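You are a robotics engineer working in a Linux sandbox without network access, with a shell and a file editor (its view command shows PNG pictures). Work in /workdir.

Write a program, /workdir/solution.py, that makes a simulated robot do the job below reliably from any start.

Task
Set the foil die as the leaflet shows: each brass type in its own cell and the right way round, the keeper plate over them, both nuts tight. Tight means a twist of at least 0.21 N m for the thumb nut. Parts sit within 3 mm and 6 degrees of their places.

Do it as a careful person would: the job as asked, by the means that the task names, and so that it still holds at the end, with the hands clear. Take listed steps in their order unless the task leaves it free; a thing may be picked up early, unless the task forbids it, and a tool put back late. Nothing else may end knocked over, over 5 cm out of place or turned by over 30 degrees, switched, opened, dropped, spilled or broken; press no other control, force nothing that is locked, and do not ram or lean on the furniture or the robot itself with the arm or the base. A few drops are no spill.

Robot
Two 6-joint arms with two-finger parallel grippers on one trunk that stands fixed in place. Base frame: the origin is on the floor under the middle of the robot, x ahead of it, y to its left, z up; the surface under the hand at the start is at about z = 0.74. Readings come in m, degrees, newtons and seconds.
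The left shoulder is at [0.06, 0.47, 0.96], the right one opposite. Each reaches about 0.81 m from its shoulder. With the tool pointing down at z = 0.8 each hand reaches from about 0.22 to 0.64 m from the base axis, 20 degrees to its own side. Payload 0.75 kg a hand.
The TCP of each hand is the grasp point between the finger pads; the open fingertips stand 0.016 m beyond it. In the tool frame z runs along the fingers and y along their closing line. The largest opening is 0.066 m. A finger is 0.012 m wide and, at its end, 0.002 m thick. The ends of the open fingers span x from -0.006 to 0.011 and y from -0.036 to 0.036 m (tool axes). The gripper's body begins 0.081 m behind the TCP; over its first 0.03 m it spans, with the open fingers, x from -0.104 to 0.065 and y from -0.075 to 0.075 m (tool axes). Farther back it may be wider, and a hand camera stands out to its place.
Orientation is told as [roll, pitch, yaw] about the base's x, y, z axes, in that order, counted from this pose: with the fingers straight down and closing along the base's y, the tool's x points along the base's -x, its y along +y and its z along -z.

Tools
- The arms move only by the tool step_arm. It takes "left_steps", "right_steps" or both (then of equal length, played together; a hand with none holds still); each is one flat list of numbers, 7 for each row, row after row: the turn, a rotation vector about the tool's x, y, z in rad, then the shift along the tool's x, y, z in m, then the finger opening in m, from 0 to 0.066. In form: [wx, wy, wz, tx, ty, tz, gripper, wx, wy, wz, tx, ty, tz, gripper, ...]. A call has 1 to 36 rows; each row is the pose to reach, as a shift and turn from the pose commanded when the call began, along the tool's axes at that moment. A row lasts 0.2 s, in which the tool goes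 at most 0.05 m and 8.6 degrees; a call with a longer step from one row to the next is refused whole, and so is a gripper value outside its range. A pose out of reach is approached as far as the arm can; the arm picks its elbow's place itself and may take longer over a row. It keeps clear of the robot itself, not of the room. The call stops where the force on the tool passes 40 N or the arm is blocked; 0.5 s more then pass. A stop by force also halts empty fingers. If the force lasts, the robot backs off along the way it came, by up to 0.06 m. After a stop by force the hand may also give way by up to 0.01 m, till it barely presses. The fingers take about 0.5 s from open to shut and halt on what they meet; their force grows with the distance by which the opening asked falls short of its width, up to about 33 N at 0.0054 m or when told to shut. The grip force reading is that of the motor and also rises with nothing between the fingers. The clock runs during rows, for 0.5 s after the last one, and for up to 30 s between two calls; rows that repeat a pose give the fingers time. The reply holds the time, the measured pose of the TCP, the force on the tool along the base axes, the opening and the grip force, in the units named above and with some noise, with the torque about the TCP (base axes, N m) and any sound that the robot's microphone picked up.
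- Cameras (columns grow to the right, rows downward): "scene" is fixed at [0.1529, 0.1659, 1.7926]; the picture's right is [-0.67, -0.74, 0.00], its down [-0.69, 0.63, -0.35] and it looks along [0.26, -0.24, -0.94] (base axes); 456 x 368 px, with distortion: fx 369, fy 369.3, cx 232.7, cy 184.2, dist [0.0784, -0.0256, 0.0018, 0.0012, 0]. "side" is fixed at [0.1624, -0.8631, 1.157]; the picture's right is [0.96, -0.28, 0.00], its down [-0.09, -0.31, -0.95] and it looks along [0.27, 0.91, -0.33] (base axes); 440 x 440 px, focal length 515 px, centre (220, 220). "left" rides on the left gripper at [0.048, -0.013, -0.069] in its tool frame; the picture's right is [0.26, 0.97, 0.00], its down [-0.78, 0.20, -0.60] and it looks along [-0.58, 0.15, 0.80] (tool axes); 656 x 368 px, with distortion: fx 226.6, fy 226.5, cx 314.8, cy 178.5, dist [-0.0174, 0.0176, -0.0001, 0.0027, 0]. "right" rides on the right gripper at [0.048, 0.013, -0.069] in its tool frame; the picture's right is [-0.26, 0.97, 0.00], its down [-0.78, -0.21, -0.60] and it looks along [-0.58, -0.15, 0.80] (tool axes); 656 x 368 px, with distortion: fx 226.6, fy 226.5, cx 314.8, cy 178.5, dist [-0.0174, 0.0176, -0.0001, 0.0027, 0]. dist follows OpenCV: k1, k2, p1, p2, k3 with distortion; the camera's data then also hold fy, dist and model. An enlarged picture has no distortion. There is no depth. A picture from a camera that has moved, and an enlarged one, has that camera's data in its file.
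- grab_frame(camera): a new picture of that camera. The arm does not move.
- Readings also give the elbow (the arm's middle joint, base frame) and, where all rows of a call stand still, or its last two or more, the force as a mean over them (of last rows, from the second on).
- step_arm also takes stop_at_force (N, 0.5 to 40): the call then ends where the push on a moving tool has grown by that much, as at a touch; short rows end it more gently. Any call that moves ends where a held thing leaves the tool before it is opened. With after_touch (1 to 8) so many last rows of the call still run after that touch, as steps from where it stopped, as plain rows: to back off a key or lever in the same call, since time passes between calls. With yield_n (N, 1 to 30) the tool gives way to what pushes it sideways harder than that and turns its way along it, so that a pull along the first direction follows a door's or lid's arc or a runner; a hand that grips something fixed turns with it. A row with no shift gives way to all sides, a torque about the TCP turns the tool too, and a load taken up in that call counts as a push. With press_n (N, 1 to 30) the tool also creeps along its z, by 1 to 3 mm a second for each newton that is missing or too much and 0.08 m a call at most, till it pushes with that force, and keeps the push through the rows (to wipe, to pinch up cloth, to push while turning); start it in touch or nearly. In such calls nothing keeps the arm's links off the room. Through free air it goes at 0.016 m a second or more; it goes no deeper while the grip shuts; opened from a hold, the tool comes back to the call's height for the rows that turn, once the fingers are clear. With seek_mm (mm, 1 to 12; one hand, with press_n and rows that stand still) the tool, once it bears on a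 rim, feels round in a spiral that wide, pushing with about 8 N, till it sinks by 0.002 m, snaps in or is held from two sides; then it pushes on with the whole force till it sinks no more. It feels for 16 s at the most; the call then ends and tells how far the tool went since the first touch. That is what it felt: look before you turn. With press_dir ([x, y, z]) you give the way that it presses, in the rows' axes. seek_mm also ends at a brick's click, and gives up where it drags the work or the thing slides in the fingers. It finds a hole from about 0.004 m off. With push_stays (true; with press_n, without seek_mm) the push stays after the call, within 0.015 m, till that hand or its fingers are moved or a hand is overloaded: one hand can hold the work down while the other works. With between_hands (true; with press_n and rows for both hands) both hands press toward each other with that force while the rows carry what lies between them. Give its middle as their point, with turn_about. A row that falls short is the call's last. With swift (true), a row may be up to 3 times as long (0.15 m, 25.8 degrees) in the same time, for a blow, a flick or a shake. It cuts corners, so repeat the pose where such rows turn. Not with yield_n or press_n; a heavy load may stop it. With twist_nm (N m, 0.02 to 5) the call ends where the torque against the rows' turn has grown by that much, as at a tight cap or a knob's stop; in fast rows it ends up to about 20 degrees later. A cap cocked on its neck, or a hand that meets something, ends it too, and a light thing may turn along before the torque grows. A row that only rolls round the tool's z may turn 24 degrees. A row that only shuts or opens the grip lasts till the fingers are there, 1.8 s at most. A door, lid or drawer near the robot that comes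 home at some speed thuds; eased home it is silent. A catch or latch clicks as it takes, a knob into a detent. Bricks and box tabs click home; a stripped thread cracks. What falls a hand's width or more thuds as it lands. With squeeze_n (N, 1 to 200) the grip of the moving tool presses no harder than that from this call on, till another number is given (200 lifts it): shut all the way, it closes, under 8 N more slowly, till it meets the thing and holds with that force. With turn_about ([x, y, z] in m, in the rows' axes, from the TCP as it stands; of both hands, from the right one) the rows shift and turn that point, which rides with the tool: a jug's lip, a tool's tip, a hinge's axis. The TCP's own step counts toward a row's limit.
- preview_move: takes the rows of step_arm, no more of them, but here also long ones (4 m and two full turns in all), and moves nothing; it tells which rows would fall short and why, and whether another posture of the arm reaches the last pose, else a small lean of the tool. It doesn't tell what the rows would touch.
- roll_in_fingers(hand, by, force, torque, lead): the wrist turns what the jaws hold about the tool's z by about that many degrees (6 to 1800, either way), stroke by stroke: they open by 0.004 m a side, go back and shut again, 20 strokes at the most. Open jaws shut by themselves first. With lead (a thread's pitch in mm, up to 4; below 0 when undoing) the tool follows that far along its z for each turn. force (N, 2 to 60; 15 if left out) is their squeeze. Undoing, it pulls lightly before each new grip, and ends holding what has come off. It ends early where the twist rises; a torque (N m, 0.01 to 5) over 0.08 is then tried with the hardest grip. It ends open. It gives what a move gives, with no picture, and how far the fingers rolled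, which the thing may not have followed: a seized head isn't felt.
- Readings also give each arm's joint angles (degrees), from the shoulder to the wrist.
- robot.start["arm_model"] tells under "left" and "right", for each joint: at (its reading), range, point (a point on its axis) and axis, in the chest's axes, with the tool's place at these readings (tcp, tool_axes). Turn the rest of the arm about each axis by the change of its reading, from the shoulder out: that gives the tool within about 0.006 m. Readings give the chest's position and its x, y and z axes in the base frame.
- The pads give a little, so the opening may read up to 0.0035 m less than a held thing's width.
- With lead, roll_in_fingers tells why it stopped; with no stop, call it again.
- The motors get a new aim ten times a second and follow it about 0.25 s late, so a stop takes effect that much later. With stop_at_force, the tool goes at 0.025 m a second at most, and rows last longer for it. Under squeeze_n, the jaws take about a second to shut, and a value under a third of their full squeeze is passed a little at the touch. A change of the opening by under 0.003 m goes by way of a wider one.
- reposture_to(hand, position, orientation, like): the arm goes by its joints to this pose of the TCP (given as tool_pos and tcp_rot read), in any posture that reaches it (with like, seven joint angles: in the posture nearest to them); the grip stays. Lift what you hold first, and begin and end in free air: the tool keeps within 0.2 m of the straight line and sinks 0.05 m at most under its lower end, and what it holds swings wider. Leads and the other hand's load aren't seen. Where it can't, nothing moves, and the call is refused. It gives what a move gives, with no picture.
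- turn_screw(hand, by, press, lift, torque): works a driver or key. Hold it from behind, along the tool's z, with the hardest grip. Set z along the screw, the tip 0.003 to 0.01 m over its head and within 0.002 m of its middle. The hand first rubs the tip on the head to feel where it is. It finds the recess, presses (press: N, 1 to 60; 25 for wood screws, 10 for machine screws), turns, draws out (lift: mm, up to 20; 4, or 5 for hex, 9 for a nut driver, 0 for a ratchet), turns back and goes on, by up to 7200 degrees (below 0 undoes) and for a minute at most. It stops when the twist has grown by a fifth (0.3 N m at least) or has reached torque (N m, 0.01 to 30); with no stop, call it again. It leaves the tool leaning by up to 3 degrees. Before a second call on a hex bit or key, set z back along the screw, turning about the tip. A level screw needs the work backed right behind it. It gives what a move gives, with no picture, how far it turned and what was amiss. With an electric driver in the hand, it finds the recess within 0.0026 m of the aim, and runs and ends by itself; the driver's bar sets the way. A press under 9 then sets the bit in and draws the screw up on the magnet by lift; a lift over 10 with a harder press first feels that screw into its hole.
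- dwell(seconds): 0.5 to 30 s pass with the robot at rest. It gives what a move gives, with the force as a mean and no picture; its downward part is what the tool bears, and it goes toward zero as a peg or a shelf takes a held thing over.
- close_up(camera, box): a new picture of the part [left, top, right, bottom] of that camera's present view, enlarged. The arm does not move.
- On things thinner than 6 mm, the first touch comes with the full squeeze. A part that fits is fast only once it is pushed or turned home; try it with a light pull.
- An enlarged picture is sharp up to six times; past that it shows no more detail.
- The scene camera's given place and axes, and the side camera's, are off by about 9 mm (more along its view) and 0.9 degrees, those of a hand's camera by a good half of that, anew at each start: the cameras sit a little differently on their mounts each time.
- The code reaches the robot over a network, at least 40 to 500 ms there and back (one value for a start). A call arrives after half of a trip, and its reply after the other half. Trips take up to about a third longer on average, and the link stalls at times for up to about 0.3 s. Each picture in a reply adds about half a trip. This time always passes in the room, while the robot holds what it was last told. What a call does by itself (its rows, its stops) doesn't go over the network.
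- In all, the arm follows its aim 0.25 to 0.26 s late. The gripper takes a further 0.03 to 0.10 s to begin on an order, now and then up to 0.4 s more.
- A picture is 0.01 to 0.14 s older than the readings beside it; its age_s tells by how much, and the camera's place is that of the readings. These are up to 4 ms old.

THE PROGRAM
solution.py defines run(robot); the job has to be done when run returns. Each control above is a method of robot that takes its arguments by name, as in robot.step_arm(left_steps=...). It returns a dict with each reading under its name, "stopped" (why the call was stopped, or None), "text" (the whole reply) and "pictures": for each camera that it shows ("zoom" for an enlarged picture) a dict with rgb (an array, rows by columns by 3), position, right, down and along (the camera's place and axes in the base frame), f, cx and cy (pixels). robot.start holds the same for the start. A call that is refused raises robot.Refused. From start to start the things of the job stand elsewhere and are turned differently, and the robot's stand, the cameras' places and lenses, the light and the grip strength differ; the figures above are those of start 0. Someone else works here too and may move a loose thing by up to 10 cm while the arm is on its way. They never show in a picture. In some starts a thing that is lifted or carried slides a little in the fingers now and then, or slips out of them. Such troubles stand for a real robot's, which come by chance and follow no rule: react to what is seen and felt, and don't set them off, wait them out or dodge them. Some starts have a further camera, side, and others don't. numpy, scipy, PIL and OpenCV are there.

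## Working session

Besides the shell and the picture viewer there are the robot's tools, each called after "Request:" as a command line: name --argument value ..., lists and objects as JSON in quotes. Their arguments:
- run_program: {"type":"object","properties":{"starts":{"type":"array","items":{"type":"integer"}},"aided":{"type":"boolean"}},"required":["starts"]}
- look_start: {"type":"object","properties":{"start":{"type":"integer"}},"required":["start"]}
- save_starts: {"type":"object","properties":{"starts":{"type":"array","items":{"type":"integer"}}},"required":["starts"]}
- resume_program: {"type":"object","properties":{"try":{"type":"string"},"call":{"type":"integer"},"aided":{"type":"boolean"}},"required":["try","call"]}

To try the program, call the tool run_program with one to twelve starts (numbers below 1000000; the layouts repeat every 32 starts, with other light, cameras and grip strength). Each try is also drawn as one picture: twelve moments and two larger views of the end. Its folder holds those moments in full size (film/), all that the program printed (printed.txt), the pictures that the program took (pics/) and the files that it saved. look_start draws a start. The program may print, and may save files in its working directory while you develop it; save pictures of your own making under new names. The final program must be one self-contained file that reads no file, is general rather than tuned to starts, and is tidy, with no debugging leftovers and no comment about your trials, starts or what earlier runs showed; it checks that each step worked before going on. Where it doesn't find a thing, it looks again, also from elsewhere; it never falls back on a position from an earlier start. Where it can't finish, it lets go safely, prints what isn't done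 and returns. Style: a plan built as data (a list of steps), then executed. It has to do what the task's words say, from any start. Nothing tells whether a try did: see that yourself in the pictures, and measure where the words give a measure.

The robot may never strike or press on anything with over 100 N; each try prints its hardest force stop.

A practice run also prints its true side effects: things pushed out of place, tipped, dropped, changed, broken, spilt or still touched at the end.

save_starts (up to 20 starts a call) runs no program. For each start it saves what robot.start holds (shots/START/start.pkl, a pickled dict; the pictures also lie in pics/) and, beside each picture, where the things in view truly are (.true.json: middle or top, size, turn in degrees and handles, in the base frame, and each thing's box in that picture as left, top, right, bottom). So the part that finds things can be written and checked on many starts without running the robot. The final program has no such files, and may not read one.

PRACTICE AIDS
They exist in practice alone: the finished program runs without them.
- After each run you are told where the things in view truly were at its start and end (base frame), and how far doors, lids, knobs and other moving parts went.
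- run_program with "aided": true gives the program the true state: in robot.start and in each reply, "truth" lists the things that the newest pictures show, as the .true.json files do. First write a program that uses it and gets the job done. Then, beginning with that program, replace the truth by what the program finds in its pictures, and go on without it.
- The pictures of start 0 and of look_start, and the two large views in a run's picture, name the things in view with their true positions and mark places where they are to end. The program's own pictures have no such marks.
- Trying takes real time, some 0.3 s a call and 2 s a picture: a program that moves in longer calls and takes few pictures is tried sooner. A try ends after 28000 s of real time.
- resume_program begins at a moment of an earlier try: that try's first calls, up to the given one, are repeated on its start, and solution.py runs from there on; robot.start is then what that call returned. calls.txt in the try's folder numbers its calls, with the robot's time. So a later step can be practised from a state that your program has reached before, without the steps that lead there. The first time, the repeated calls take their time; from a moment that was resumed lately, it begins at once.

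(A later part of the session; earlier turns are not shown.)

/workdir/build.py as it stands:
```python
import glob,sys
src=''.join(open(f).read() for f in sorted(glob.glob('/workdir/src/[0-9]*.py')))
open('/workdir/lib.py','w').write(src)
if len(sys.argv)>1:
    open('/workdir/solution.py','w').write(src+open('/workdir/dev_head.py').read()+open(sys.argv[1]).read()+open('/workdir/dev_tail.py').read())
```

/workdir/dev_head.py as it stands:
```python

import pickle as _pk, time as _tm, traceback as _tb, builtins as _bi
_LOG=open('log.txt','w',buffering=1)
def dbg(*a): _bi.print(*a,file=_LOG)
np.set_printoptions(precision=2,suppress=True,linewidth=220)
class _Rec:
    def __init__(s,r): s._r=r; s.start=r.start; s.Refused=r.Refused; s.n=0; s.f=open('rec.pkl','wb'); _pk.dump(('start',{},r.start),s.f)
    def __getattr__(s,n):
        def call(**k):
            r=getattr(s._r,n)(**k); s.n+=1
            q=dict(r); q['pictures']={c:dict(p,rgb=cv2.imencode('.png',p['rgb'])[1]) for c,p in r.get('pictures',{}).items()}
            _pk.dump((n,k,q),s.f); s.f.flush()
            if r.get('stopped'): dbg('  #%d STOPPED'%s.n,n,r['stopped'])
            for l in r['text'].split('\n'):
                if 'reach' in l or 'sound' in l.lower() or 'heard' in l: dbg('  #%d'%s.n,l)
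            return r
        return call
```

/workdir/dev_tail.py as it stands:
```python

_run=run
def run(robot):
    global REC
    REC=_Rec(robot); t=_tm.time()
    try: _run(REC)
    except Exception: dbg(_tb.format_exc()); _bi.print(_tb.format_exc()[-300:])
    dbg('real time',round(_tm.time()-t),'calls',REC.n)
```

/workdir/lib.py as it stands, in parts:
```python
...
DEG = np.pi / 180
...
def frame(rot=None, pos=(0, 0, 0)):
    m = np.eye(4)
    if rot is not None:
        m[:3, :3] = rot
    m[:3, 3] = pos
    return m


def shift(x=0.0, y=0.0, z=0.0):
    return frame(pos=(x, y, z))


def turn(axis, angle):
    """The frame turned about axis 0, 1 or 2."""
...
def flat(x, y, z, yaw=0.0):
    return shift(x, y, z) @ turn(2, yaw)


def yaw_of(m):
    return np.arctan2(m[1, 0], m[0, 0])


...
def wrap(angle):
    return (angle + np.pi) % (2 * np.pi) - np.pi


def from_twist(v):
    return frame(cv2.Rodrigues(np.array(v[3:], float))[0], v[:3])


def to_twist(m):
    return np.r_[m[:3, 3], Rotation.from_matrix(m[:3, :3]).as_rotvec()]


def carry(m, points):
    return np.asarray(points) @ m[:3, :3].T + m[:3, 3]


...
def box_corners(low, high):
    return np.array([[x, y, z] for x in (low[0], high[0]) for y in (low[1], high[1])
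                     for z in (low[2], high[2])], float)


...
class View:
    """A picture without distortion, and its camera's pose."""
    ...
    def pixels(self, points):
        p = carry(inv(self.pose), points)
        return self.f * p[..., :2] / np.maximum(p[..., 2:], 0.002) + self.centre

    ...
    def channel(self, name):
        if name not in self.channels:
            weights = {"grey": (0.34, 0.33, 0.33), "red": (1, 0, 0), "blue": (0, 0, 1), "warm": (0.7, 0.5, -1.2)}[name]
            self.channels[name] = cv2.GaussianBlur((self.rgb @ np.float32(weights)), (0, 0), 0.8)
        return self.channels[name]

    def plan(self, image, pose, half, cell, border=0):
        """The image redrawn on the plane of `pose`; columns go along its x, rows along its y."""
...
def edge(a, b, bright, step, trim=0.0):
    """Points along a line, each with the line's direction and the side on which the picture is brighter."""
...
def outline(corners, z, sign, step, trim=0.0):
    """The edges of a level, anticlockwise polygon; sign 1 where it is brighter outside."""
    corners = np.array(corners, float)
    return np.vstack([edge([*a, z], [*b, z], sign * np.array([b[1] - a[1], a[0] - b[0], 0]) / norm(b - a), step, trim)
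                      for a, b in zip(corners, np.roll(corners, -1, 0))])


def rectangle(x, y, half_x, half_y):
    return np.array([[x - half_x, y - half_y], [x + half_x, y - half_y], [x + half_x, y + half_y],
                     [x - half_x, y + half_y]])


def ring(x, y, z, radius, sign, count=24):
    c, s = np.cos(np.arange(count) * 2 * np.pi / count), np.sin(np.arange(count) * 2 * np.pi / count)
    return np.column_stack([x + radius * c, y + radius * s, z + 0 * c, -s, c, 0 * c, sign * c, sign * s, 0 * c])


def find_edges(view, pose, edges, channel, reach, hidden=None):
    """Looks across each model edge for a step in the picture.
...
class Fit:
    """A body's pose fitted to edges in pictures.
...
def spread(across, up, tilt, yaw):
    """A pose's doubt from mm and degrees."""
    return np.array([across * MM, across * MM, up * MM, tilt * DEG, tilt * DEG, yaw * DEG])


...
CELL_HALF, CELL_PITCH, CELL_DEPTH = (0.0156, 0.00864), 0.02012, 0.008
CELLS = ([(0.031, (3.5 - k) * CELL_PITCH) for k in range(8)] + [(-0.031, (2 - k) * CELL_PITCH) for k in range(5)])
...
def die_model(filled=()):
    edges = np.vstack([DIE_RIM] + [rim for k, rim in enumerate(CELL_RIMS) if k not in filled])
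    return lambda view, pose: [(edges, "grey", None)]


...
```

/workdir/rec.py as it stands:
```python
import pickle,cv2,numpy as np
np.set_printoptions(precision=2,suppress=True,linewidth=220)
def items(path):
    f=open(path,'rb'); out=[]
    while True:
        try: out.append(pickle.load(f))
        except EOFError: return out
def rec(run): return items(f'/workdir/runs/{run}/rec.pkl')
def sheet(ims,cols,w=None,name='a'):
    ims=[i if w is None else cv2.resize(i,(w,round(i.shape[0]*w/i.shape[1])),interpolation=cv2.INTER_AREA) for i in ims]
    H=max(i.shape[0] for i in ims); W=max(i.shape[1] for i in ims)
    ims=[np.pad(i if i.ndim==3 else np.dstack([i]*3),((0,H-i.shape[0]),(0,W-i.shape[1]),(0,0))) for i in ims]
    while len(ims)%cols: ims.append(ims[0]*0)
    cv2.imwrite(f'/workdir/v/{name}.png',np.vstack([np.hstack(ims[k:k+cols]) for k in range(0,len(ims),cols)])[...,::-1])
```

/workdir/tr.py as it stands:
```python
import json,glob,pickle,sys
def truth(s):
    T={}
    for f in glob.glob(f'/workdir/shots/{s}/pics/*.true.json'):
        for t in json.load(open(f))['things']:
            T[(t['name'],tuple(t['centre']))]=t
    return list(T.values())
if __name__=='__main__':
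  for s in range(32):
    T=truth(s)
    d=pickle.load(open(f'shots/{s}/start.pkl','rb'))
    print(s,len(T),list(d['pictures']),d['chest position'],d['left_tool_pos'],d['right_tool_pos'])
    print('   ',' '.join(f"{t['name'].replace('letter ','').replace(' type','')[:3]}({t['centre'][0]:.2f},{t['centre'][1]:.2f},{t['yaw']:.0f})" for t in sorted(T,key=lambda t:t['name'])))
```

View /workdir/v/a.png

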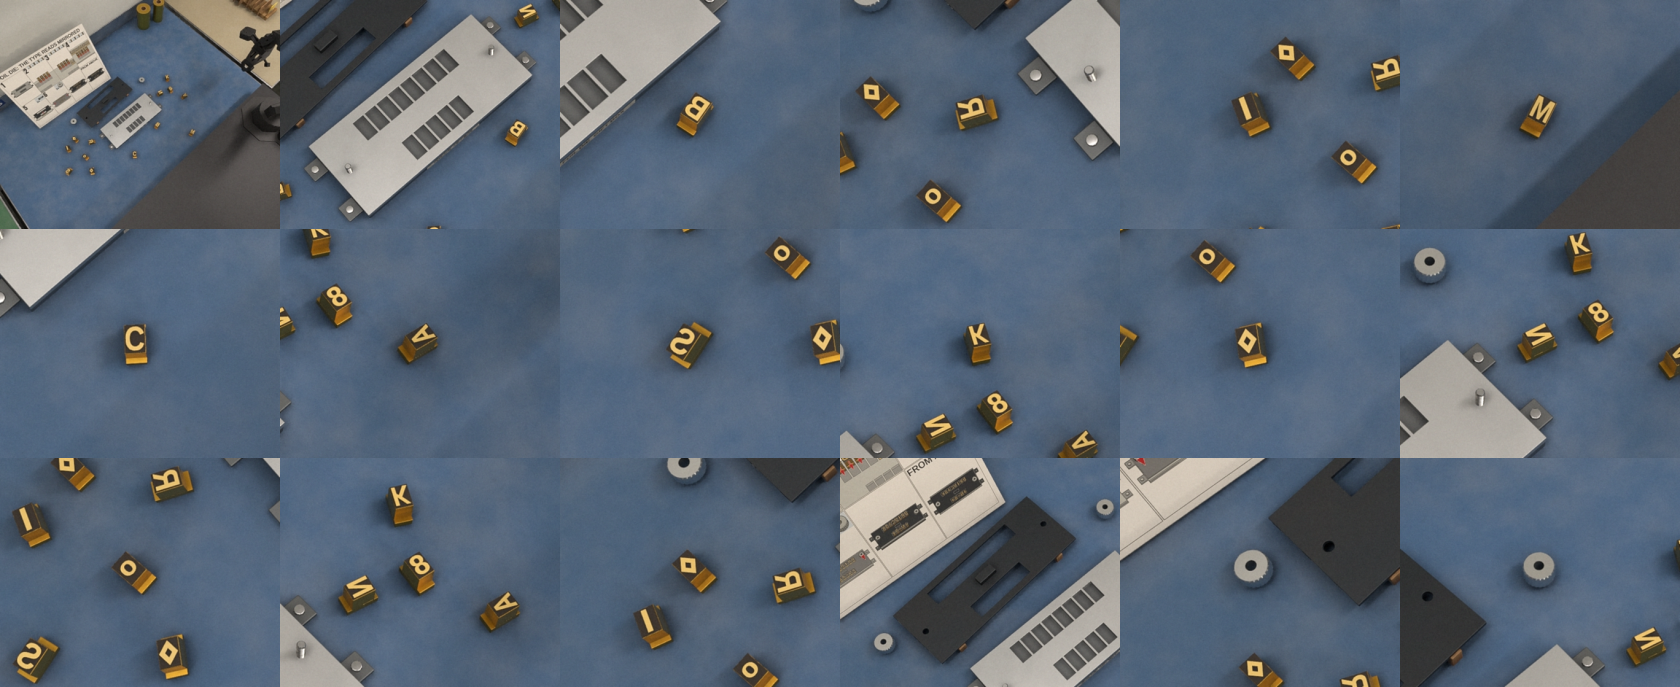

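```bash
cd /workdir; cat > meas.py <<'E'
from rec import *
import lib
from lib import *
lib.dbg=print
def views(run):
    out=[]
    for n,p,pose,h in items(f'/workdir/runs/{run}/views.pkl'):
        v=View(p,pose); v.hidden=h; v.name=n; out.append(v)
    return out
V1=views('011_start0'); V2=views('012_start0')
die=pickle.load(open('/workdir/runs/010_start0/cal.pkl','rb'))[0]
def crop(v,box,k,grid=20):
    l,t,r,b=box; im=cv2.resize(v.rgb[t:b,l:r],None,fx=k,fy=k,interpolation=cv2.INTER_CUBIC)
    im=np.uint8(255*(im/255.)**.6)
    for x in range(-(-l//grid)*grid,r,grid): cv2.putText(im,str(x),(int((x-l+.5)*k)-10,12),0,.35,(255,255,255)); im[14:20,int((x-l+.5)*k)]=255
    for y in range(-(-t//grid)*grid,b,grid): cv2.putText(im,str(y),(0,int((y-t+.5)*k)+4),0,.35,(255,255,255)); im[int((y-t+.5)*k),24:30]=255
    return im
def overlay(v,pose,edges,k=1,im=None,col=(255,0,0)):
    im=cv2.resize(v.rgb,None,fx=k,fy=k,interpolation=cv2.INTER_CUBIC) if im is None else im
    for u in v.pixels(carry(pose,edges[:,:3])):
        if abs(u).max()<5000: cv2.circle(im,tuple(np.round(((u+.5)*k-.5)*16).astype(int).tolist()),12,col,-1,cv2.LINE_AA,4)
    return im
E
python3 -c "
from meas import *
sheet([crop(V1[8],(290,0,520,270),3),crop(V1[39],(320,70,530,300),3)],2)"
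```

```text
(no output)
```

View /workdir/v/a.png

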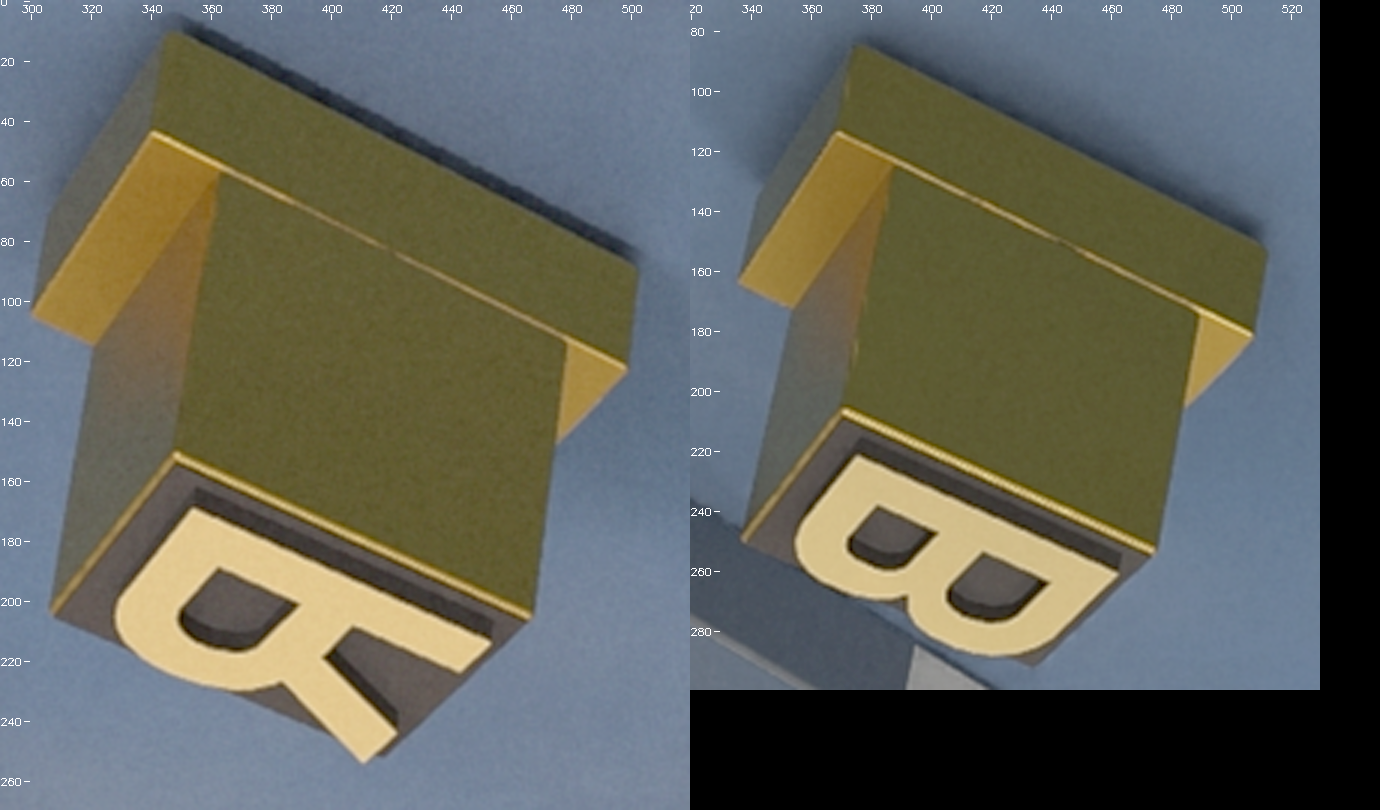

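```bash
cd /workdir; cat > m1.py <<'E'
from meas import *
from scipy.optimize import least_squares as ls
R=np.array([(168,27),(639,264),(152,133),(628,370),(30,316),(219,170),(567,342),(94,347),(174,456),(533,618),(50,613),(384,758),(192,506),(196,487),(491,642),(492,622)])/3+(290,0)-1/3
B=(np.array([(856,43),(1269,250),(836,132),(1254,337),(737,283),(893,163),(1200,312),(792,309),(842,411),(1157,552),(740,540),(1036,667),(857,454),(860,436),(1120,574),(1122,555)])-(690,0))/3+(320,70)-1/3
def pts(p,gy):
    w,h1,b,h2,h3,gx=p
    return np.array([(15,-w,0),(-15,-w,0),(15,-w,h1),(-15,-w,h1),(15,w,h1),(b,-w,h1),(-b,-w,h1),(b,w,h1),(b,-w,h2),(-b,-w,h2),(b,w,h2),(-b,w,h2),(gx,gy,h3),(gx,gy,h2),(-gx,gy,h3),(-gx,gy,h2)])*1e-3
def res(x):
    r=[]
    for v,u,k,gy in ((V1[8],R,8,x[6]),(V1[39],B,14,x[7])):
        r.append(v.pixels(carry(from_twist(x[k:k+6]),pts(x[:6],gy)))-u)
    return np.ravel(r)
best=None
for y1 in (156+90,156-90):
  for y2 in (-167+90,-167-90):
    s=ls(res,np.r_[8,7,11,25,27,9,-6,-6,.498,.165,.74,0,0,wrap(y1*DEG),.354,-.113,.74,0,0,wrap(y2*DEG)])
    if best is None or s.cost<best.cost-1e-6: best=s
x=best.x; print(best.cost,x[:8],x[8:11]*1000,x[11:14]/DEG,x[14:17]*1000,x[17:]/DEG); print(res(x).reshape(-1,2).T)
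E
python3 m1.py
```

```text
5.482187077271772 [ 7.88  6.9  10.96 24.77 26.1   9.18 -6.5  -6.49] [503.11 165.76 737.47] [  -0.47   -0.11 -114.6 ] [ 358.99 -110.96  738.97] [  0.01  -0.25 -77.24]
[[ 0.33 -0.02 -0.1  -0.2  -0.24  0.26  0.03 -0.31  0.52  0.41 -0.26  0.78 -0.42 -0.65 -0.33  0.21  0.09 -0.12  0.02 -0.17 -0.15  0.72  0.01 -0.06  0.27  0.25  0.35 -0.01 -0.44 -0.13 -0.54 -0.1 ]
 [-0.07  1.19  0.58  0.18 -0.13 -0.5  -0.45 -0.64  0.35  0.31  0.63 -0.37  0.54 -0.46 -0.39 -0.82 -0.72 -0.47  0.58  0.41  0.14 -0.1   0.01  0.01  0.04  0.57  0.45  0.31  0.14 -0.18 -0.66 -0.49]]
```

```bash
cd /workdir; cat > src/45_type.py <<'E'
# ---------------------------------------------------------------- the types
# A type's frame: the middle of its sole, x toward the head of its glyph, z up.

FOOT = ((-0.015, -0.008, 0), (0.015, 0.008, 0.007))
BODY = ((-0.011, -0.008, 0), (0.011, 0.008, 0.025))
FACE = 0.0265
TYPE_CORNERS = np.vstack([box_corners(*FOOT), box_corners(*BODY)])


def box_silhouette(low, high, eye, step):
    """The edges of a box that stand against the background as seen from `eye`."""
    sides, middle, edges = np.array([low, high]), np.add(low, high) / 2, []
    facing = np.array([eye < sides[0], eye > sides[1]])
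    for axis, m, n in itertools.product(range(3), (0, 1), (0, 1)):
        i, j = (axis + 1) % 3, (axis + 2) % 3
        if facing[m, i] != facing[n, j]:
            ends = sides.copy()
            ends[:, i], ends[:, j] = sides[m, i], sides[n, j]
            edges.append(edge(*ends, middle - ends.mean(0), step, 0.0007))
    return np.vstack(edges)


def beside(view, pose, edges, corners):
    """Those edge points that lie off a convex body in the picture."""
    hull = cv2.convexHull(np.float32(view.pixels(carry(pose, corners))))
    points = view.pixels(carry(pose, edges[:, :3] - 0.03 * edges[:, 6:]))
    return edges[[cv2.pointPolygonTest(hull, u, False) < 0 for u in points.tolist()]]


def type_silhouette(view, pose):
    eye = (inv(pose) @ view.pose)[:3, 3]
    return np.vstack([beside(view, pose, box_silhouette(*box, eye, 0.0012), box_corners(*other))
                      for box, other in ((FOOT, BODY), (BODY, FOOT))])


E
python3 build.py; cat > m2.py <<'E'
from meas import *
from tr import truth
T=truth(0); ims=[]; ims2=[]; G={}
mine=[t for t in T if t['centre'][1]>0 and 'keeper' not in t['name']]+[None]+[t for t in T if t['centre'][1]<0 and 'keeper' not in t['name']]
for v,t in zip(V2[18:],mine):
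    if t is None or 'nut' in t['name']: continue
    assert v.name.startswith(t['name'])
    g=flat(t['centre'][0]-.014,t['centre'][1]+.01,.7385,(t['yaw']+90)*DEG)
    w=v.plan(v.channel('warm'),g@shift(z=.02),(.03,.03),.0005)>40
    n,l,st,c=cv2.connectedComponentsWithStats(cv2.dilate(np.uint8(w),np.ones((7,7)))); k=1+st[1:,4].argmax()
    g=g@shift(*((st[k,:2]+st[k,2:4]/2-60)*.0005))
    f=max((Fit([v],g@shift(x,y),lambda v,p:[(type_silhouette(v,p),'warm',None)],spread(5,2,.2,2),(14,9,5,3,2)) for x in (-.002,0,.002) for y in (-.001,.001)),key=lambda f:f.count)
    im=v.plan(v.channel('red'),f.pose@shift(z=FACE),(.0104,.0074),.00005)
    lo,hi=np.percentile(im,(10,92)); m=np.uint8(im>(lo+hi)/2)
    m=cv2.morphologyEx(m,cv2.MORPH_OPEN,np.ones((3,3)))
    n,l,st,c=cv2.connectedComponentsWithStats(m); k=1+st[1:,4].argmax(); m=np.uint8(l==k)
    print(t['name'],f.count,round(f.share,2),(f.pose[:3,3]-t['centre'])*1000,round(wrap(yaw_of(f.pose)-yaw_of(g))/DEG,2),'size',st[k,2:4]*.05,'mid',(st[k,:2]+(st[k,2:4]-1)/2-(208,148))*.05, 'asym',round((m!=m[::-1,::-1]).sum()/m.sum(),3))
    G.setdefault(t['name'],[]).append((m,f.pose,v.name))
    ims.append(np.uint8(np.clip(im,0,255)).T[::-1,::-1]); ims2.append(overlay(v,f.pose,type_silhouette(v,f.pose))[:,130:530])
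sheet(ims,7,w=200); sheet(ims2,5,w=300,name='b')
pickle.dump(G,open('glyphs.pkl','wb'))
E
python3 m2.py
```

```text
letter r type 64 0.64 [-13.85   8.3  -16.65] -0.4 size [18.3 13.8] mid [-0.18 -0.08] asym 0.967
letter i type 64 0.6 [-13.11   8.38 -17.46] -0.08 size [18.3  4.1] mid [-0.03  0.78] asym 0.772
letter c type 60 0.57 [-14.78   8.31 -21.63] -0.13 size [19.15 14.25] mid [ 0.55 -0.3 ] asym 0.795
letter s type 61 0.64 [-13.07   9.08 -17.7 ] 0.12 size [18.35 13.85] mid [-0.15  0.  ] asym 0.278
diamond type 57 0.56 [-14.05   8.92 -17.  ] -0.56 size [18.15 13.3 ] mid [0.   0.78] asym 0.822
letter o type 60 0.59 [-14.16   8.14 -16.76] -0.05 size [11.25 10.85] mid [0.05 1.  ] asym 1.029
diamond type 61 0.59 [-12.9    7.17 -16.79] 0.44 size [18.05 13.1 ] mid [0.05 0.88] asym 0.985
letter b type 79 0.78 [-13.8   10.26 -15.26] 0.16 size [18.3  13.85] mid [-0.03  0.  ] asym 0.403
letter m type 62 0.61 [-13.56  11.4  -15.51] -0.59 size [18.3 12.8] mid [-0.03 -1.03] asym 0.895
letter a type 78 0.76 [-15.41   9.99 -15.2 ] -0.24 size [18.3  13.65] mid [-0.03  0.  ] asym 1.151
letter k type 71 0.59 [-14.24   9.1  -15.1 ] -0.79 size [18.2  13.65] mid [ 0.33 -0.05] asym 1.283
letter n type 79 0.77 [-14.65   9.   -15.47] -0.08 size [18.3 13.8] mid [-0.03 -0.03] asym 0.073
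figure eight type 61 0.56 [-15.08   9.55 -15.64] 0.25 size [18.3  12.75] mid [-0.08  0.  ] asym 0.225
```

View /workdir/v/a.png

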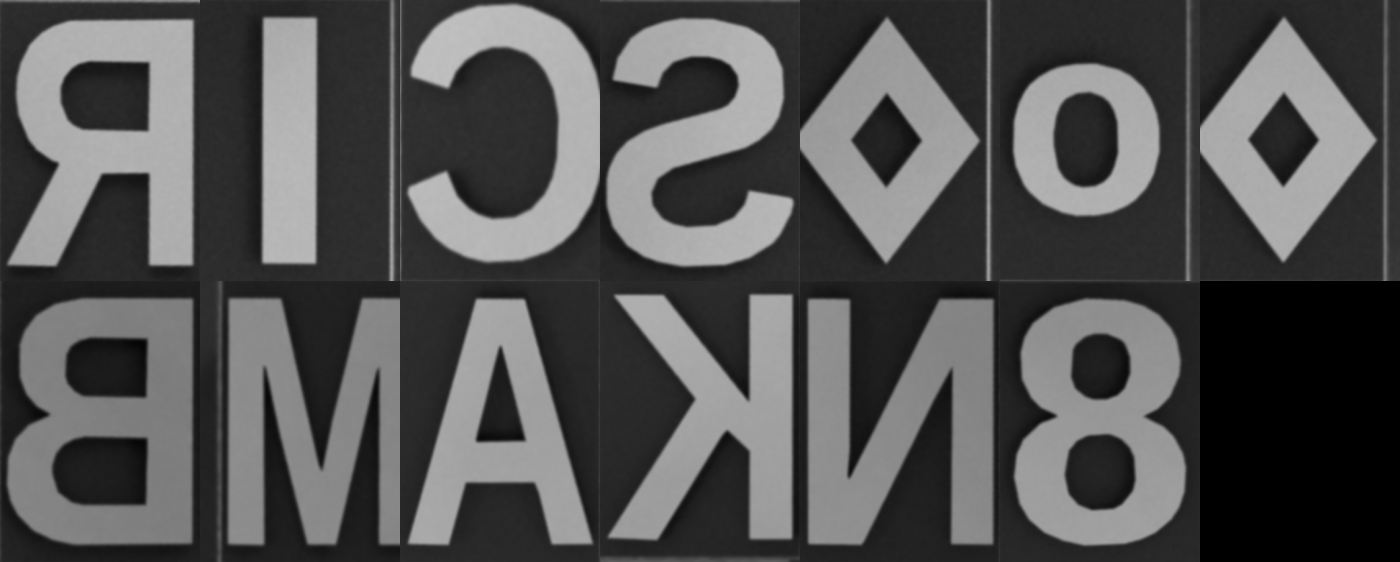

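```bash
cd /workdir; cat > m3.py <<'E'
from meas import *
G=pickle.load(open('glyphs.pkl','rb')); out={}; ims=[]
idx={'letter r type':18,'letter i type':19,'letter c type':20,'letter s type':21,'diamond type':22,'letter o type':23,'letter b type':27,'letter m type':28,'letter a type':29,'letter k type':30,'letter n type':31,'figure eight type':32}
short={n:(n[7].upper() if n.startswith('letter') else '8' if n[0]=='f' else 'diamond') for n in idx}; short['letter o type']='o'
rim=outline(rectangle(0,0,.0107,.0077),.025,1,.001,.001)
c=.00004
def mask(v,p):
    im=v.plan(v.channel('red'),p@shift(z=FACE),(.012,.009),c)
    lo,hi=np.percentile(im[60:-60,50:-50],(8,94)); m=np.uint8(im>(lo+hi)/2)
    n,l,st,_=cv2.connectedComponentsWithStats(m); k=1+st[1:,4].argmax()
    return np.uint8(l==k),st[k,2:4]*c,(st[k,:2]+(st[k,2:4]-1)/2-(300,225))*c
for n,i in idx.items():
    v=V2[i]; p=G[n][0][1]
    for it in range(2):
        m,size,mid=mask(v,p); p=p@shift(*mid)
        if 'letter o' not in n: p=frame(p[:3,:3],p[:3,3]+((p@shift(z=FACE))[:3,3]-v.pose[:3,3])*(.0183/size[0]-1))
    f=Fit([v],p,lambda v,p:[(rim,'red',None)],spread(1,.2,.2,2),(3,2,2))
    d=to_twist(inv(p)@f.pose); p=p@turn(2,d[5])
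    m,size,mid=mask(v,p)
    cs,h=cv2.findContours(cv2.resize(m,None,fx=2,fy=2,interpolation=cv2.INTER_NEAREST),cv2.RETR_CCOMP,cv2.CHAIN_APPROX_NONE)
    polys=[]
    for cc,hh in zip(cs,h[0]):
        if cv2.contourArea(cc)<2000: continue
        a=cv2.approxPolyDP(cc,.00011/(c/2),True)[:,0]
        a=((a+.5)/2-.5-(300,225))*c-mid
        area=cv2.contourArea(np.float32(a*1e3),True)
        if (area>0)!=(hh[3]<0): a=a[::-1]
        a=np.round(a*1e4).astype(int); a=a[np.linalg.norm(a-np.roll(a,1,0),axis=1)>4]
        polys.append(a)
    polys.sort(key=lambda a:-np.ptp(a[:,0]))
    out[short[n]]=polys
    print(short[n],f.count,round(f.share,2),d*np.repeat([1000,1/DEG],3),size*1000,[len(a) for a in polys])
    im=np.dstack([m*120]*3).astype(np.uint8)
    for a in polys: cv2.polylines(im,[np.int32((a*1e-4+mid)/c+(300,225))],True,(255,0,0),2)
    ims.append(np.ascontiguousarray(im.transpose(1,0,2)[::-1,::-1]))
sheet(ims,6,w=240)
pickle.dump(out,open('polys.pkl','wb'))
for k,v in out.items(): print(k,[' '.join(f'{x},{y}' for x,y in a) for a in v])
E
python3 m3.py
```

```text
R 57 0.89 [ 0.04  0.06 -0.12 -0.01 -0.    0.04] [18.36 13.8 ] [19, 10]
I 64 1.0 [ 0.03  0.   -0.16  0.04  0.   -0.13] [18.28  4.04] [4]
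C 42 0.66 [-0.04 -0.03 -0.13 -0.02 -0.   -0.21] [18.32 13.76] [44]
S 32 0.5 [ 0.06  0.07 -0.11  0.    0.   -0.09] [18.28 13.8 ] [54]
diamond 51 0.8 [-0.07 -0.   -0.02  0.01 -0.   -0.07] [18.28 13.88] [6, 4]
o 54 0.84 [ 0.02  0.02 -0.2   0.03 -0.   -0.15] [11.28 10.84] [23, 16]
B 54 0.84 [ 0.02  0.06 -0.2  -0.04 -0.    0.21] [18.28 13.84] [20, 12, 11]
M 57 0.89 [ 0.02 -0.01 -0.22 -0.04 -0.    0.1 ] [18.28 13.88] [18]
A 44 0.69 [ 0.   -0.01 -0.18  0.03 -0.    0.06] [18.28 13.68] [11, 4]
K 42 0.66 [-0.02  0.06 -0.01  0.    0.02  0.16] [18.32 13.8 ] [15]
N 51 0.8 [ 0.03  0.01 -0.15  0.03  0.   -0.07] [18.28 13.84] [12]
8 58 0.91 [ 0.04 -0.   -0.1   0.   -0.01 -0.  ] [18.32 12.76] [37, 15, 16]
R ['91,-69 92,-65 91,20 87,34 82,44 73,53 59,60 50,62 30,62 21,61 2,53 -5,48 -14,33 -90,69 -91,33 -24,0 -23,-35 -90,-36 -91,-68', '10,14 13,20 17,25 29,30 41,30 49,27 58,17 61,9 60,-35 9,-36']
I ['90,-20 91,18 -90,20 -91,-18']
C ['-67,-51 -52,-60 -24,-68 25,-68 43,-64 56,-59 76,-44 89,-19 92,-8 90,20 85,36 76,49 63,60 47,67 41,67 32,41 46,34 52,27 58,18 61,10 61,-3 57,-16 44,-28 27,-35 8,-38 -18,-37 -31,-34 -43,-28 -52,-20 -60,-6 -61,9 -54,25 -45,34 -28,41 -39,68 -44,69 -61,61 -73,51 -82,40 -89,25 -92,13 -90,-13 -84,-30 -77,-41']
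S ['-76,-52 -70,-58 -51,-68 -44,-69 -36,-37 -47,-32 -56,-24 -62,-12 -63,11 -60,20 -54,30 -47,35 -36,36 -27,32 -19,21 -4,-33 2,-44 10,-53 20,-58 33,-62 54,-61 66,-56 79,-46 85,-36 91,-11 91,16 85,40 76,52 63,61 49,64 41,33 52,28 59,20 64,7 64,-7 61,-16 56,-23 50,-28 41,-28 33,-26 27,-20 9,40 1,53 -5,59 -18,67 -27,69 -45,69 -61,65 -77,53 -85,41 -88,30 -91,15 -91,-18 -85,-38']
diamond ['91,-1 88,3 1,69 -91,1 -88,-3 0,-69', '-35,0 1,26 35,0 2,-26']
o ['-24,-51 -10,-54 9,-54 31,-48 38,-43 47,-34 52,-24 56,-9 56,8 52,26 40,43 28,50 14,54 -10,54 -20,52 -34,46 -47,33 -54,19 -56,9 -56,-10 -49,-30 -45,-36 -35,-45', '-35,4 -30,15 -22,21 -6,24 4,25 24,20 31,15 35,5 35,-3 32,-12 24,-20 13,-23 -11,-24 -21,-21 -31,-14 -35,-7']
B ['91,15 87,34 79,46 69,55 58,59 33,59 19,54 11,46 5,38 -2,53 -13,63 -27,68 -47,69 -59,66 -68,62 -80,50 -88,34 -91,17 -90,-68 91,-68', '-56,-35 -62,-33 -62,13 -60,22 -52,31 -39,35 -32,35 -23,32 -16,25 -11,11 -12,-28 -14,-35', '18,-34 18,11 23,19 28,24 34,26 49,25 55,22 60,16 62,8 62,-28 60,-36']
M ['90,-30 0,-8 -31,-2 -36,0 -25,4 90,30 91,68 -91,68 -91,44 35,43 40,42 -90,11 -91,-7 -89,-11 38,-42 -89,-43 -91,-68 91,-68']
A ['89,-19 91,16 -89,68 -91,64 -91,50 -90,38 -47,26 -45,-25 -54,-29 -90,-38 -91,-67', '52,2 56,-1 -14,-19 -15,17']
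K ['90,-37 12,-36 15,-32 91,27 91,64 17,6 12,4 -87,68 -91,32 -18,-13 -10,-19 -25,-36 -90,-37 -91,-68 91,-68']
N ['91,-69 91,-29 -41,36 90,38 91,68 87,69 -90,68 -91,29 17,-25 40,-38 -90,-38 -91,-68']
8 ['-72,-54 -62,-59 -52,-63 -32,-64 -21,-61 -11,-55 -4,-48 4,-33 10,-43 18,-52 34,-58 47,-60 63,-56 70,-52 80,-43 86,-33 90,-19 92,9 85,33 73,50 63,56 53,58 32,58 18,51 11,44 6,34 -2,45 -14,57 -23,61 -42,64 -61,60 -73,52 -82,42 -88,28 -91,17 -90,-19 -82,-42', '-62,-16 -65,-10 -65,7 -62,16 -53,24 -40,26 -20,23 -14,17 -10,9 -9,-8 -12,-16 -19,-22 -26,-26 -45,-26 -52,-24', '20,-13 17,-6 17,6 22,16 25,19 32,22 54,20 58,18 64,11 66,4 66,-5 61,-16 58,-19 48,-23 36,-23 25,-18']
```

View /workdir/v/a.png

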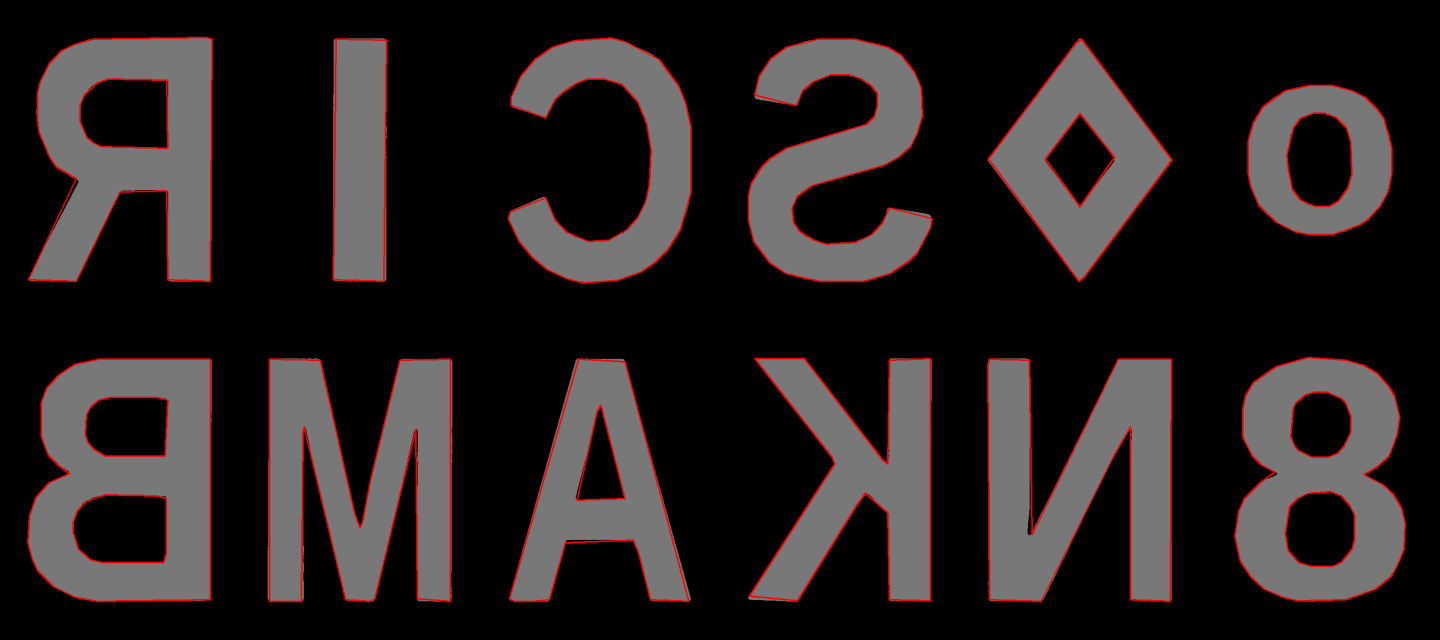

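```bash
cd /workdir; cat > m4.py <<'E'
from meas import *
g=flat(.633-.014,-.018+.009,.7565,5*DEG)
ims=[]
for v in (V1[11],V1[14],V2[35],V2[38],V2[41],V2[15]):
    im=np.dstack([v.plan(np.float32(v.rgb[...,k]),g@turn(2,-90*DEG),(.15,.065),.0004) for k in range(3)])[::-1]
    im=np.uint8(255*np.clip(im/200,0,1)**.6)
    for x in range(-140,141,20): im[:8,int(375+x/.4)]=255; im[-8:,int(375+x/.4)]=255
    for y in range(-60,61,20): im[int(162+y/.4),:8]=255
    ims.append(im)
sheet(ims,2)
sheet([crop(V2[26],(200,60,460,320),2),crop(V2[34],(200,60,460,320),2),crop(V2[45],(200,60,460,320),2),crop(V2[47],(200,60,460,320),2),crop(V2[42],(180,60,460,320),2),crop(V2[39],(180,60,460,320),2)],3,name='b')
E
python3 m4.py
```

```text
(no output)
```

View /workdir/v/a.png

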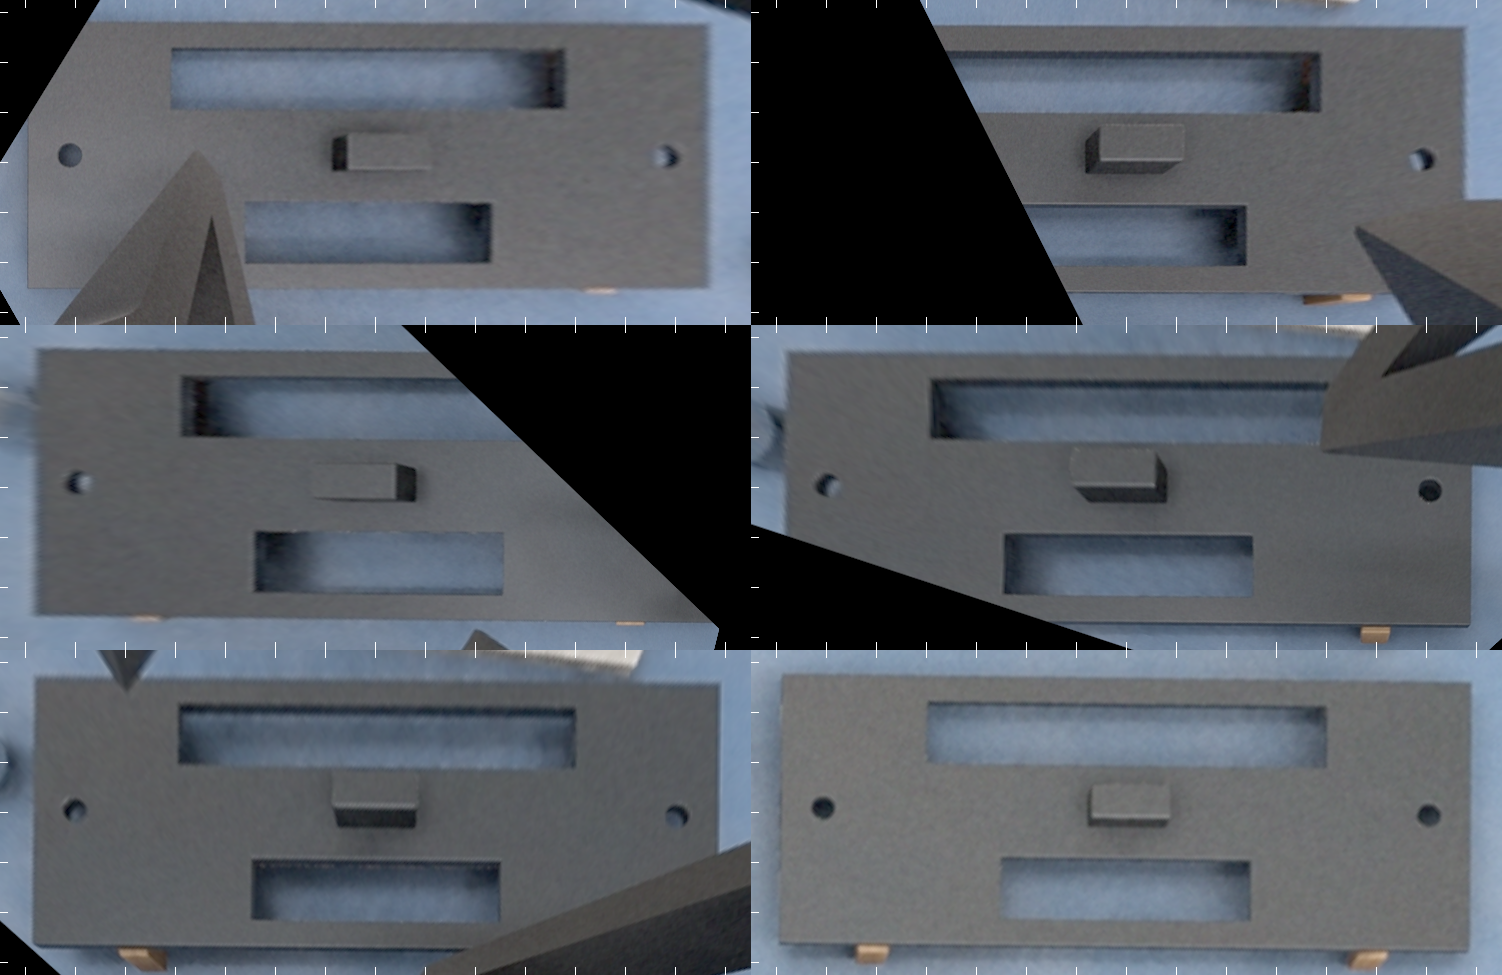

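View /workdir/v/b.png

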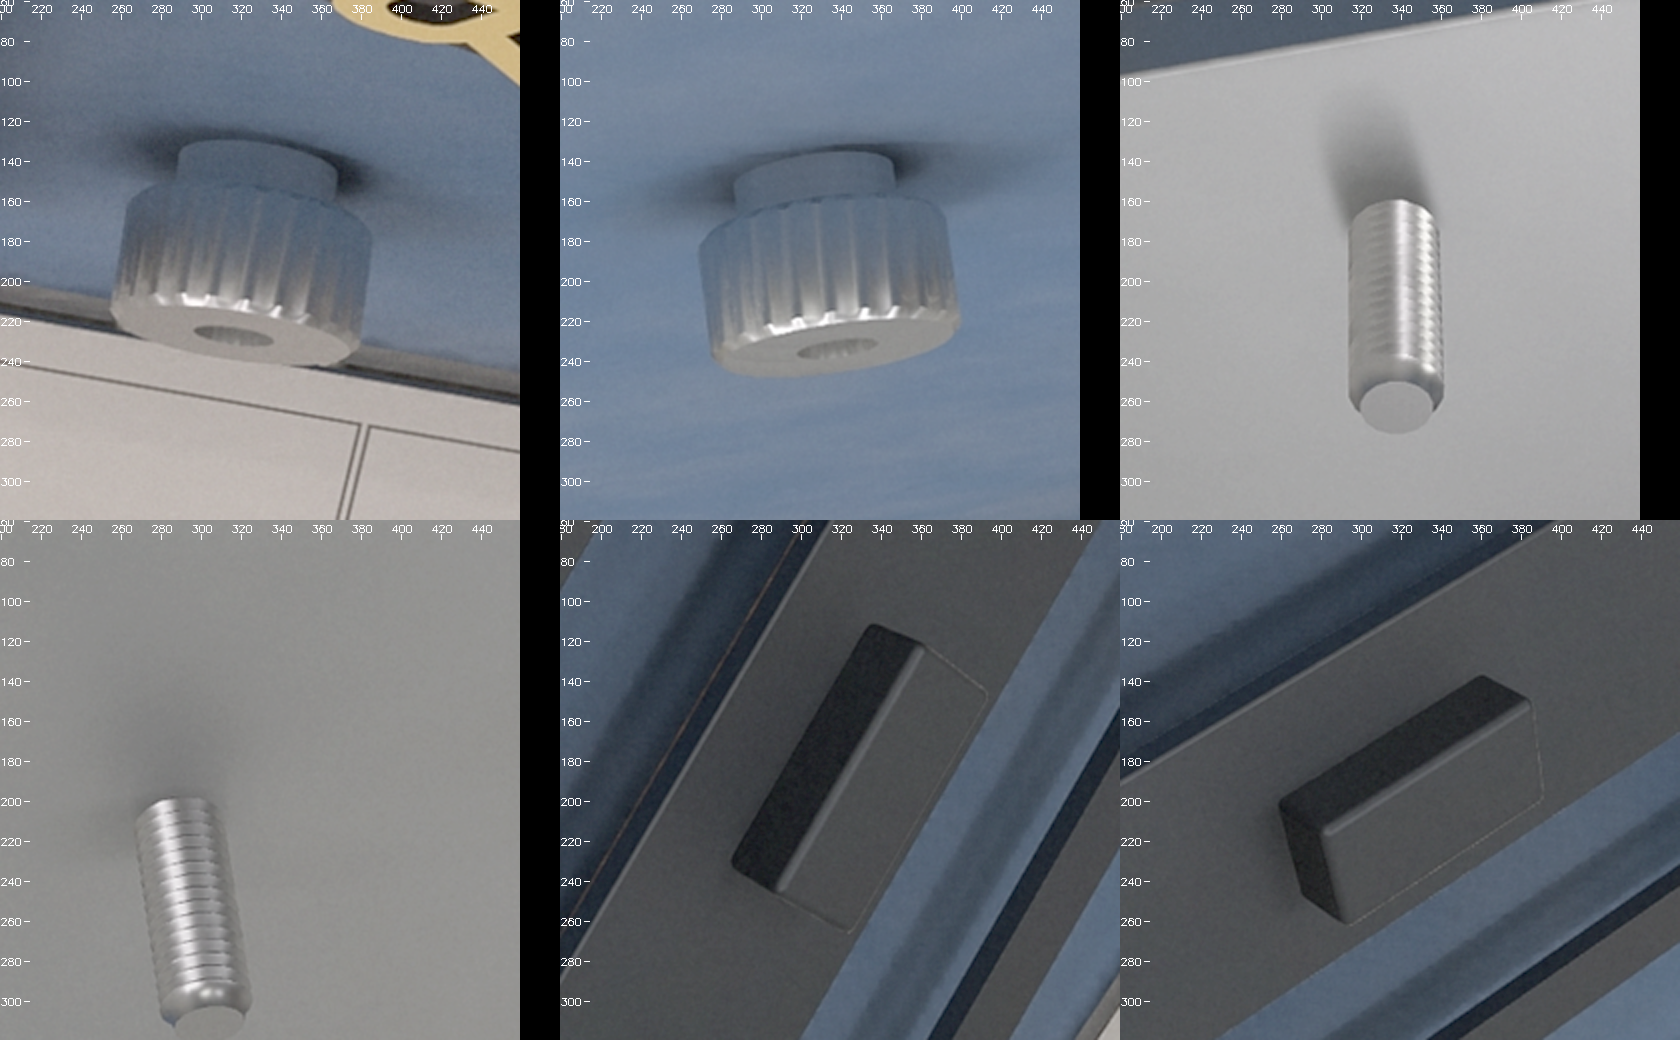

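```bash
cd /workdir; cat >> meas.py <<'E'
from scipy.optimize import least_squares as ls
def shape_fit(views,poses,model,x0,pspread,reaches=(6,4,3,2,2),xs=None):
    """model(x,view,pose)->[(edges,channel)]; per-view pose corrections with prior pspread"""
    x=np.array(x0,float); n=len(x); d=np.zeros((len(views),6))
    for reach in reaches:
        data=[]
        for i,(v,p) in enumerate(zip(views,poses)):
            P=p@from_twist(d[i]); base=model(x,v,P); J=[model(x+1e-3*e,v,P) for e in np.eye(n)]
            for g,(ed,ch) in enumerate(base):
                pts,u,nn,_=find_edges(v,P,ed,ch,reach)
                if not len(pts): continue
                ix=[np.argmin(norm(ed[:,:3]-q,axis=1)) for q in pts]
                dp=np.array([(j[g][0][ix,:3]-pts)*1e3 if len(j[g][0])==len(ed) else pts*0 for j in J])
                data.append((i,pts,dp,u,nn))
        def res(z):
            dd=z[n:].reshape(-1,6)*pspread
            r=[((views[i].pixels(carry(poses[i]@from_twist(dd[i]),pts+np.tensordot(z[:n]-x,dp,1)))-u)*nn).sum(1) for i,pts,dp,u,nn in data]
            return np.r_[np.concatenate(r),z[n:]*1.0,(z[:n]-x0)*.2]
        s=ls(res,np.r_[x,(d/pspread).ravel()],loss='soft_l1',f_scale=.5)
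        x=s.x[:n]; d=s.x[n:].reshape(-1,6)*pspread
    print('n',len(s.fun),'median res',round(np.median(abs(s.fun)),2))
    return x,[p@from_twist(k) for p,k in zip(poses,d)]
def slab(corners,top,bottom,eye,sign,n=12):
    out=[]
    for a,b in zip(corners,np.roll(corners,-1,0)):
        nn=sign*np.array([b[1]-a[1],a[0]-b[0],0])/norm(b-a); z=bottom if (eye[:2]-a)@nn[:2]>0 else top
        out.append(edge([*a,z],[*b,z],nn,(norm(b-a)-.008)/(n+.5),.004))
    return np.vstack(out)
E
cat > m5.py <<'E'
from meas import *
g=flat(.633-.014,-.018+.009,.7555,4.6*DEG)
vs=[V1[11],V1[14],V1[17],V2[35],V2[38],V2[41]]
def km(x,v,p):
    eye=(inv(p)@v.pose)[:3,3]; t,wx,wh,l1,l2,hy,hr=np.array(x)*1e-3
    return [(slab(rectangle(0,0,.054,.138),0,-t,eye,1,30),'blue'),(slab(rectangle(wx,0,wh,l1),0,-t,eye,-1),'blue'),(slab(rectangle(-wx,0,wh,l2),0,-t,eye,-1),'blue')]+[(ring(0,s*hy,0,hr,-1),'blue') for s in (1,-1)]
x0=[4,31,12.4,80,50,121,4.7]
ps=[Fit([v],g,lambda v,p:[(e,c,None) for e,c in km(x0,v,p)],spread(5,2,.5,2),(12,8,5,3)).pose for v in vs]
x,ps=shape_fit(vs,ps,km,x0,spread(3,3,1,1)); print(x)
for p in ps: print(p[:3,3]*1000,to_twist(p)[3:]/DEG)
# handle from clicked corners in V2[39], V2[42]
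k=flat(*ps[4][:3,3],yaw_of(ps[4]))
u39=(np.array([(1481,675),(1279,803),(1303,897),(1531,698),(1325,833),(1347,926),(1543,800)])-(1120,520))/2+(180,60)
def hp(x):
    w,l,h=x[:3]; return (np.array([(-w,l,0),(-w,-l,0),(w,-l,0),(-w,l,h),(-w,-l,h),(w,-l,h),(w,l,h)])+(x[3],x[4],0))*1e-3
s=ls(lambda x:(V2[39].pixels(carry(ps[4],hp(x)))-u39).ravel(),[7,16,10,0,0]); print('handle',s.x,s.cost)
# die height and cell depth
vs=[V1[23],V2[44],V1[26],V2[46],V1[20],V1[29]]
ps=[Fit([v],die,die_model(),spread(2,2,.5,.5)).pose for v in vs]
for p in ps: print('die',to_twist(inv(die)@p)*np.repeat([1000,1/DEG],3))
ims=[]
for v,p,s in ((vs[0],ps[0],1),(vs[1],ps[1],-1)):
    pl=p@shift(0,s*.14,-.005)@turn(0,90*DEG)
    im=np.dstack([v.plan(np.float32(v.rgb[...,k]),pl,(.07,.02),.0001) for k in range(3)])[::-1]; im=np.uint8(255*np.clip(im/200,0,1)**.5)
    for z in range(-24,15,2): im[int(200-(z+5)*10),:30 if z%10 else 80]=255
    ims.append(im)
v=V1[31]; p=Fit([v],die,die_model(),spread(2,1,.3,.3)).pose
ed=np.vstack([outline(rectangle(*c,*CELL_HALF),z,1,.002) for c in CELLS for z in (0,-.007)])
im=overlay(v,p,ed,2,np.uint8(255*(cv2.resize(v.rgb,None,fx=2,fy=2)/255)**.5)); ims.append(im)
cv2.imwrite('v/a.png',np.vstack([np.pad(i,((0,0),(0,1401-i.shape[1]),(0,0))) for i in ims])[...,::-1])
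# studs
for i,s in ((21,1),(24,1),(27,1),(30,1)):
    print(i,V1[i].pixels(carry(die,[(0,.121,0),(0,.121,.02)])).ravel()*560/656)
E
python3 m5.py
```

```text
n 808 median res 0.08
[  3.5   30.99  12.41  79.16  49.57 123.21  -2.86]
[621.79  -7.24 755.02] [0.09 0.15 4.93]
[621.56  -8.47 754.81] [-0.18  0.23  4.64]
[623.24  -5.65 751.89] [ 0.12 -1.37  4.99]
[619.89  -9.58 755.81] [ 0.07 -0.11  4.48]
[619.62  -9.54 755.44] [0.18 0.1  4.63]
[619.46  -9.38 755.54] [0.09 0.03 4.52]
handle [ 6.72 15.69  9.06  1.41  1.01] 2.0495222960661335
die [-0.16 -0.5   0.41 -0.24  0.1  -0.07]
die [-0.22 -0.44  0.26  0.01 -0.13  0.  ]
die [-0.77  0.26 -0.1   0.14  0.08  0.08]
die [ 0.06  0.3   0.52 -0.08 -0.07 -0.13]
die [-0.62 -1.72  1.04 -0.3  -0.11  0.01]
die [-0.85 -0.09 -0.14 -0.02  0.21 -0.03]
21 [255.09 194.42 286.22 206.3 ]
24 [279.06 146.98 277.2  224.95]
27 [315.66 169.68 318.24 245.73]
30 [312.16 150.19 312.1  184.74]
```

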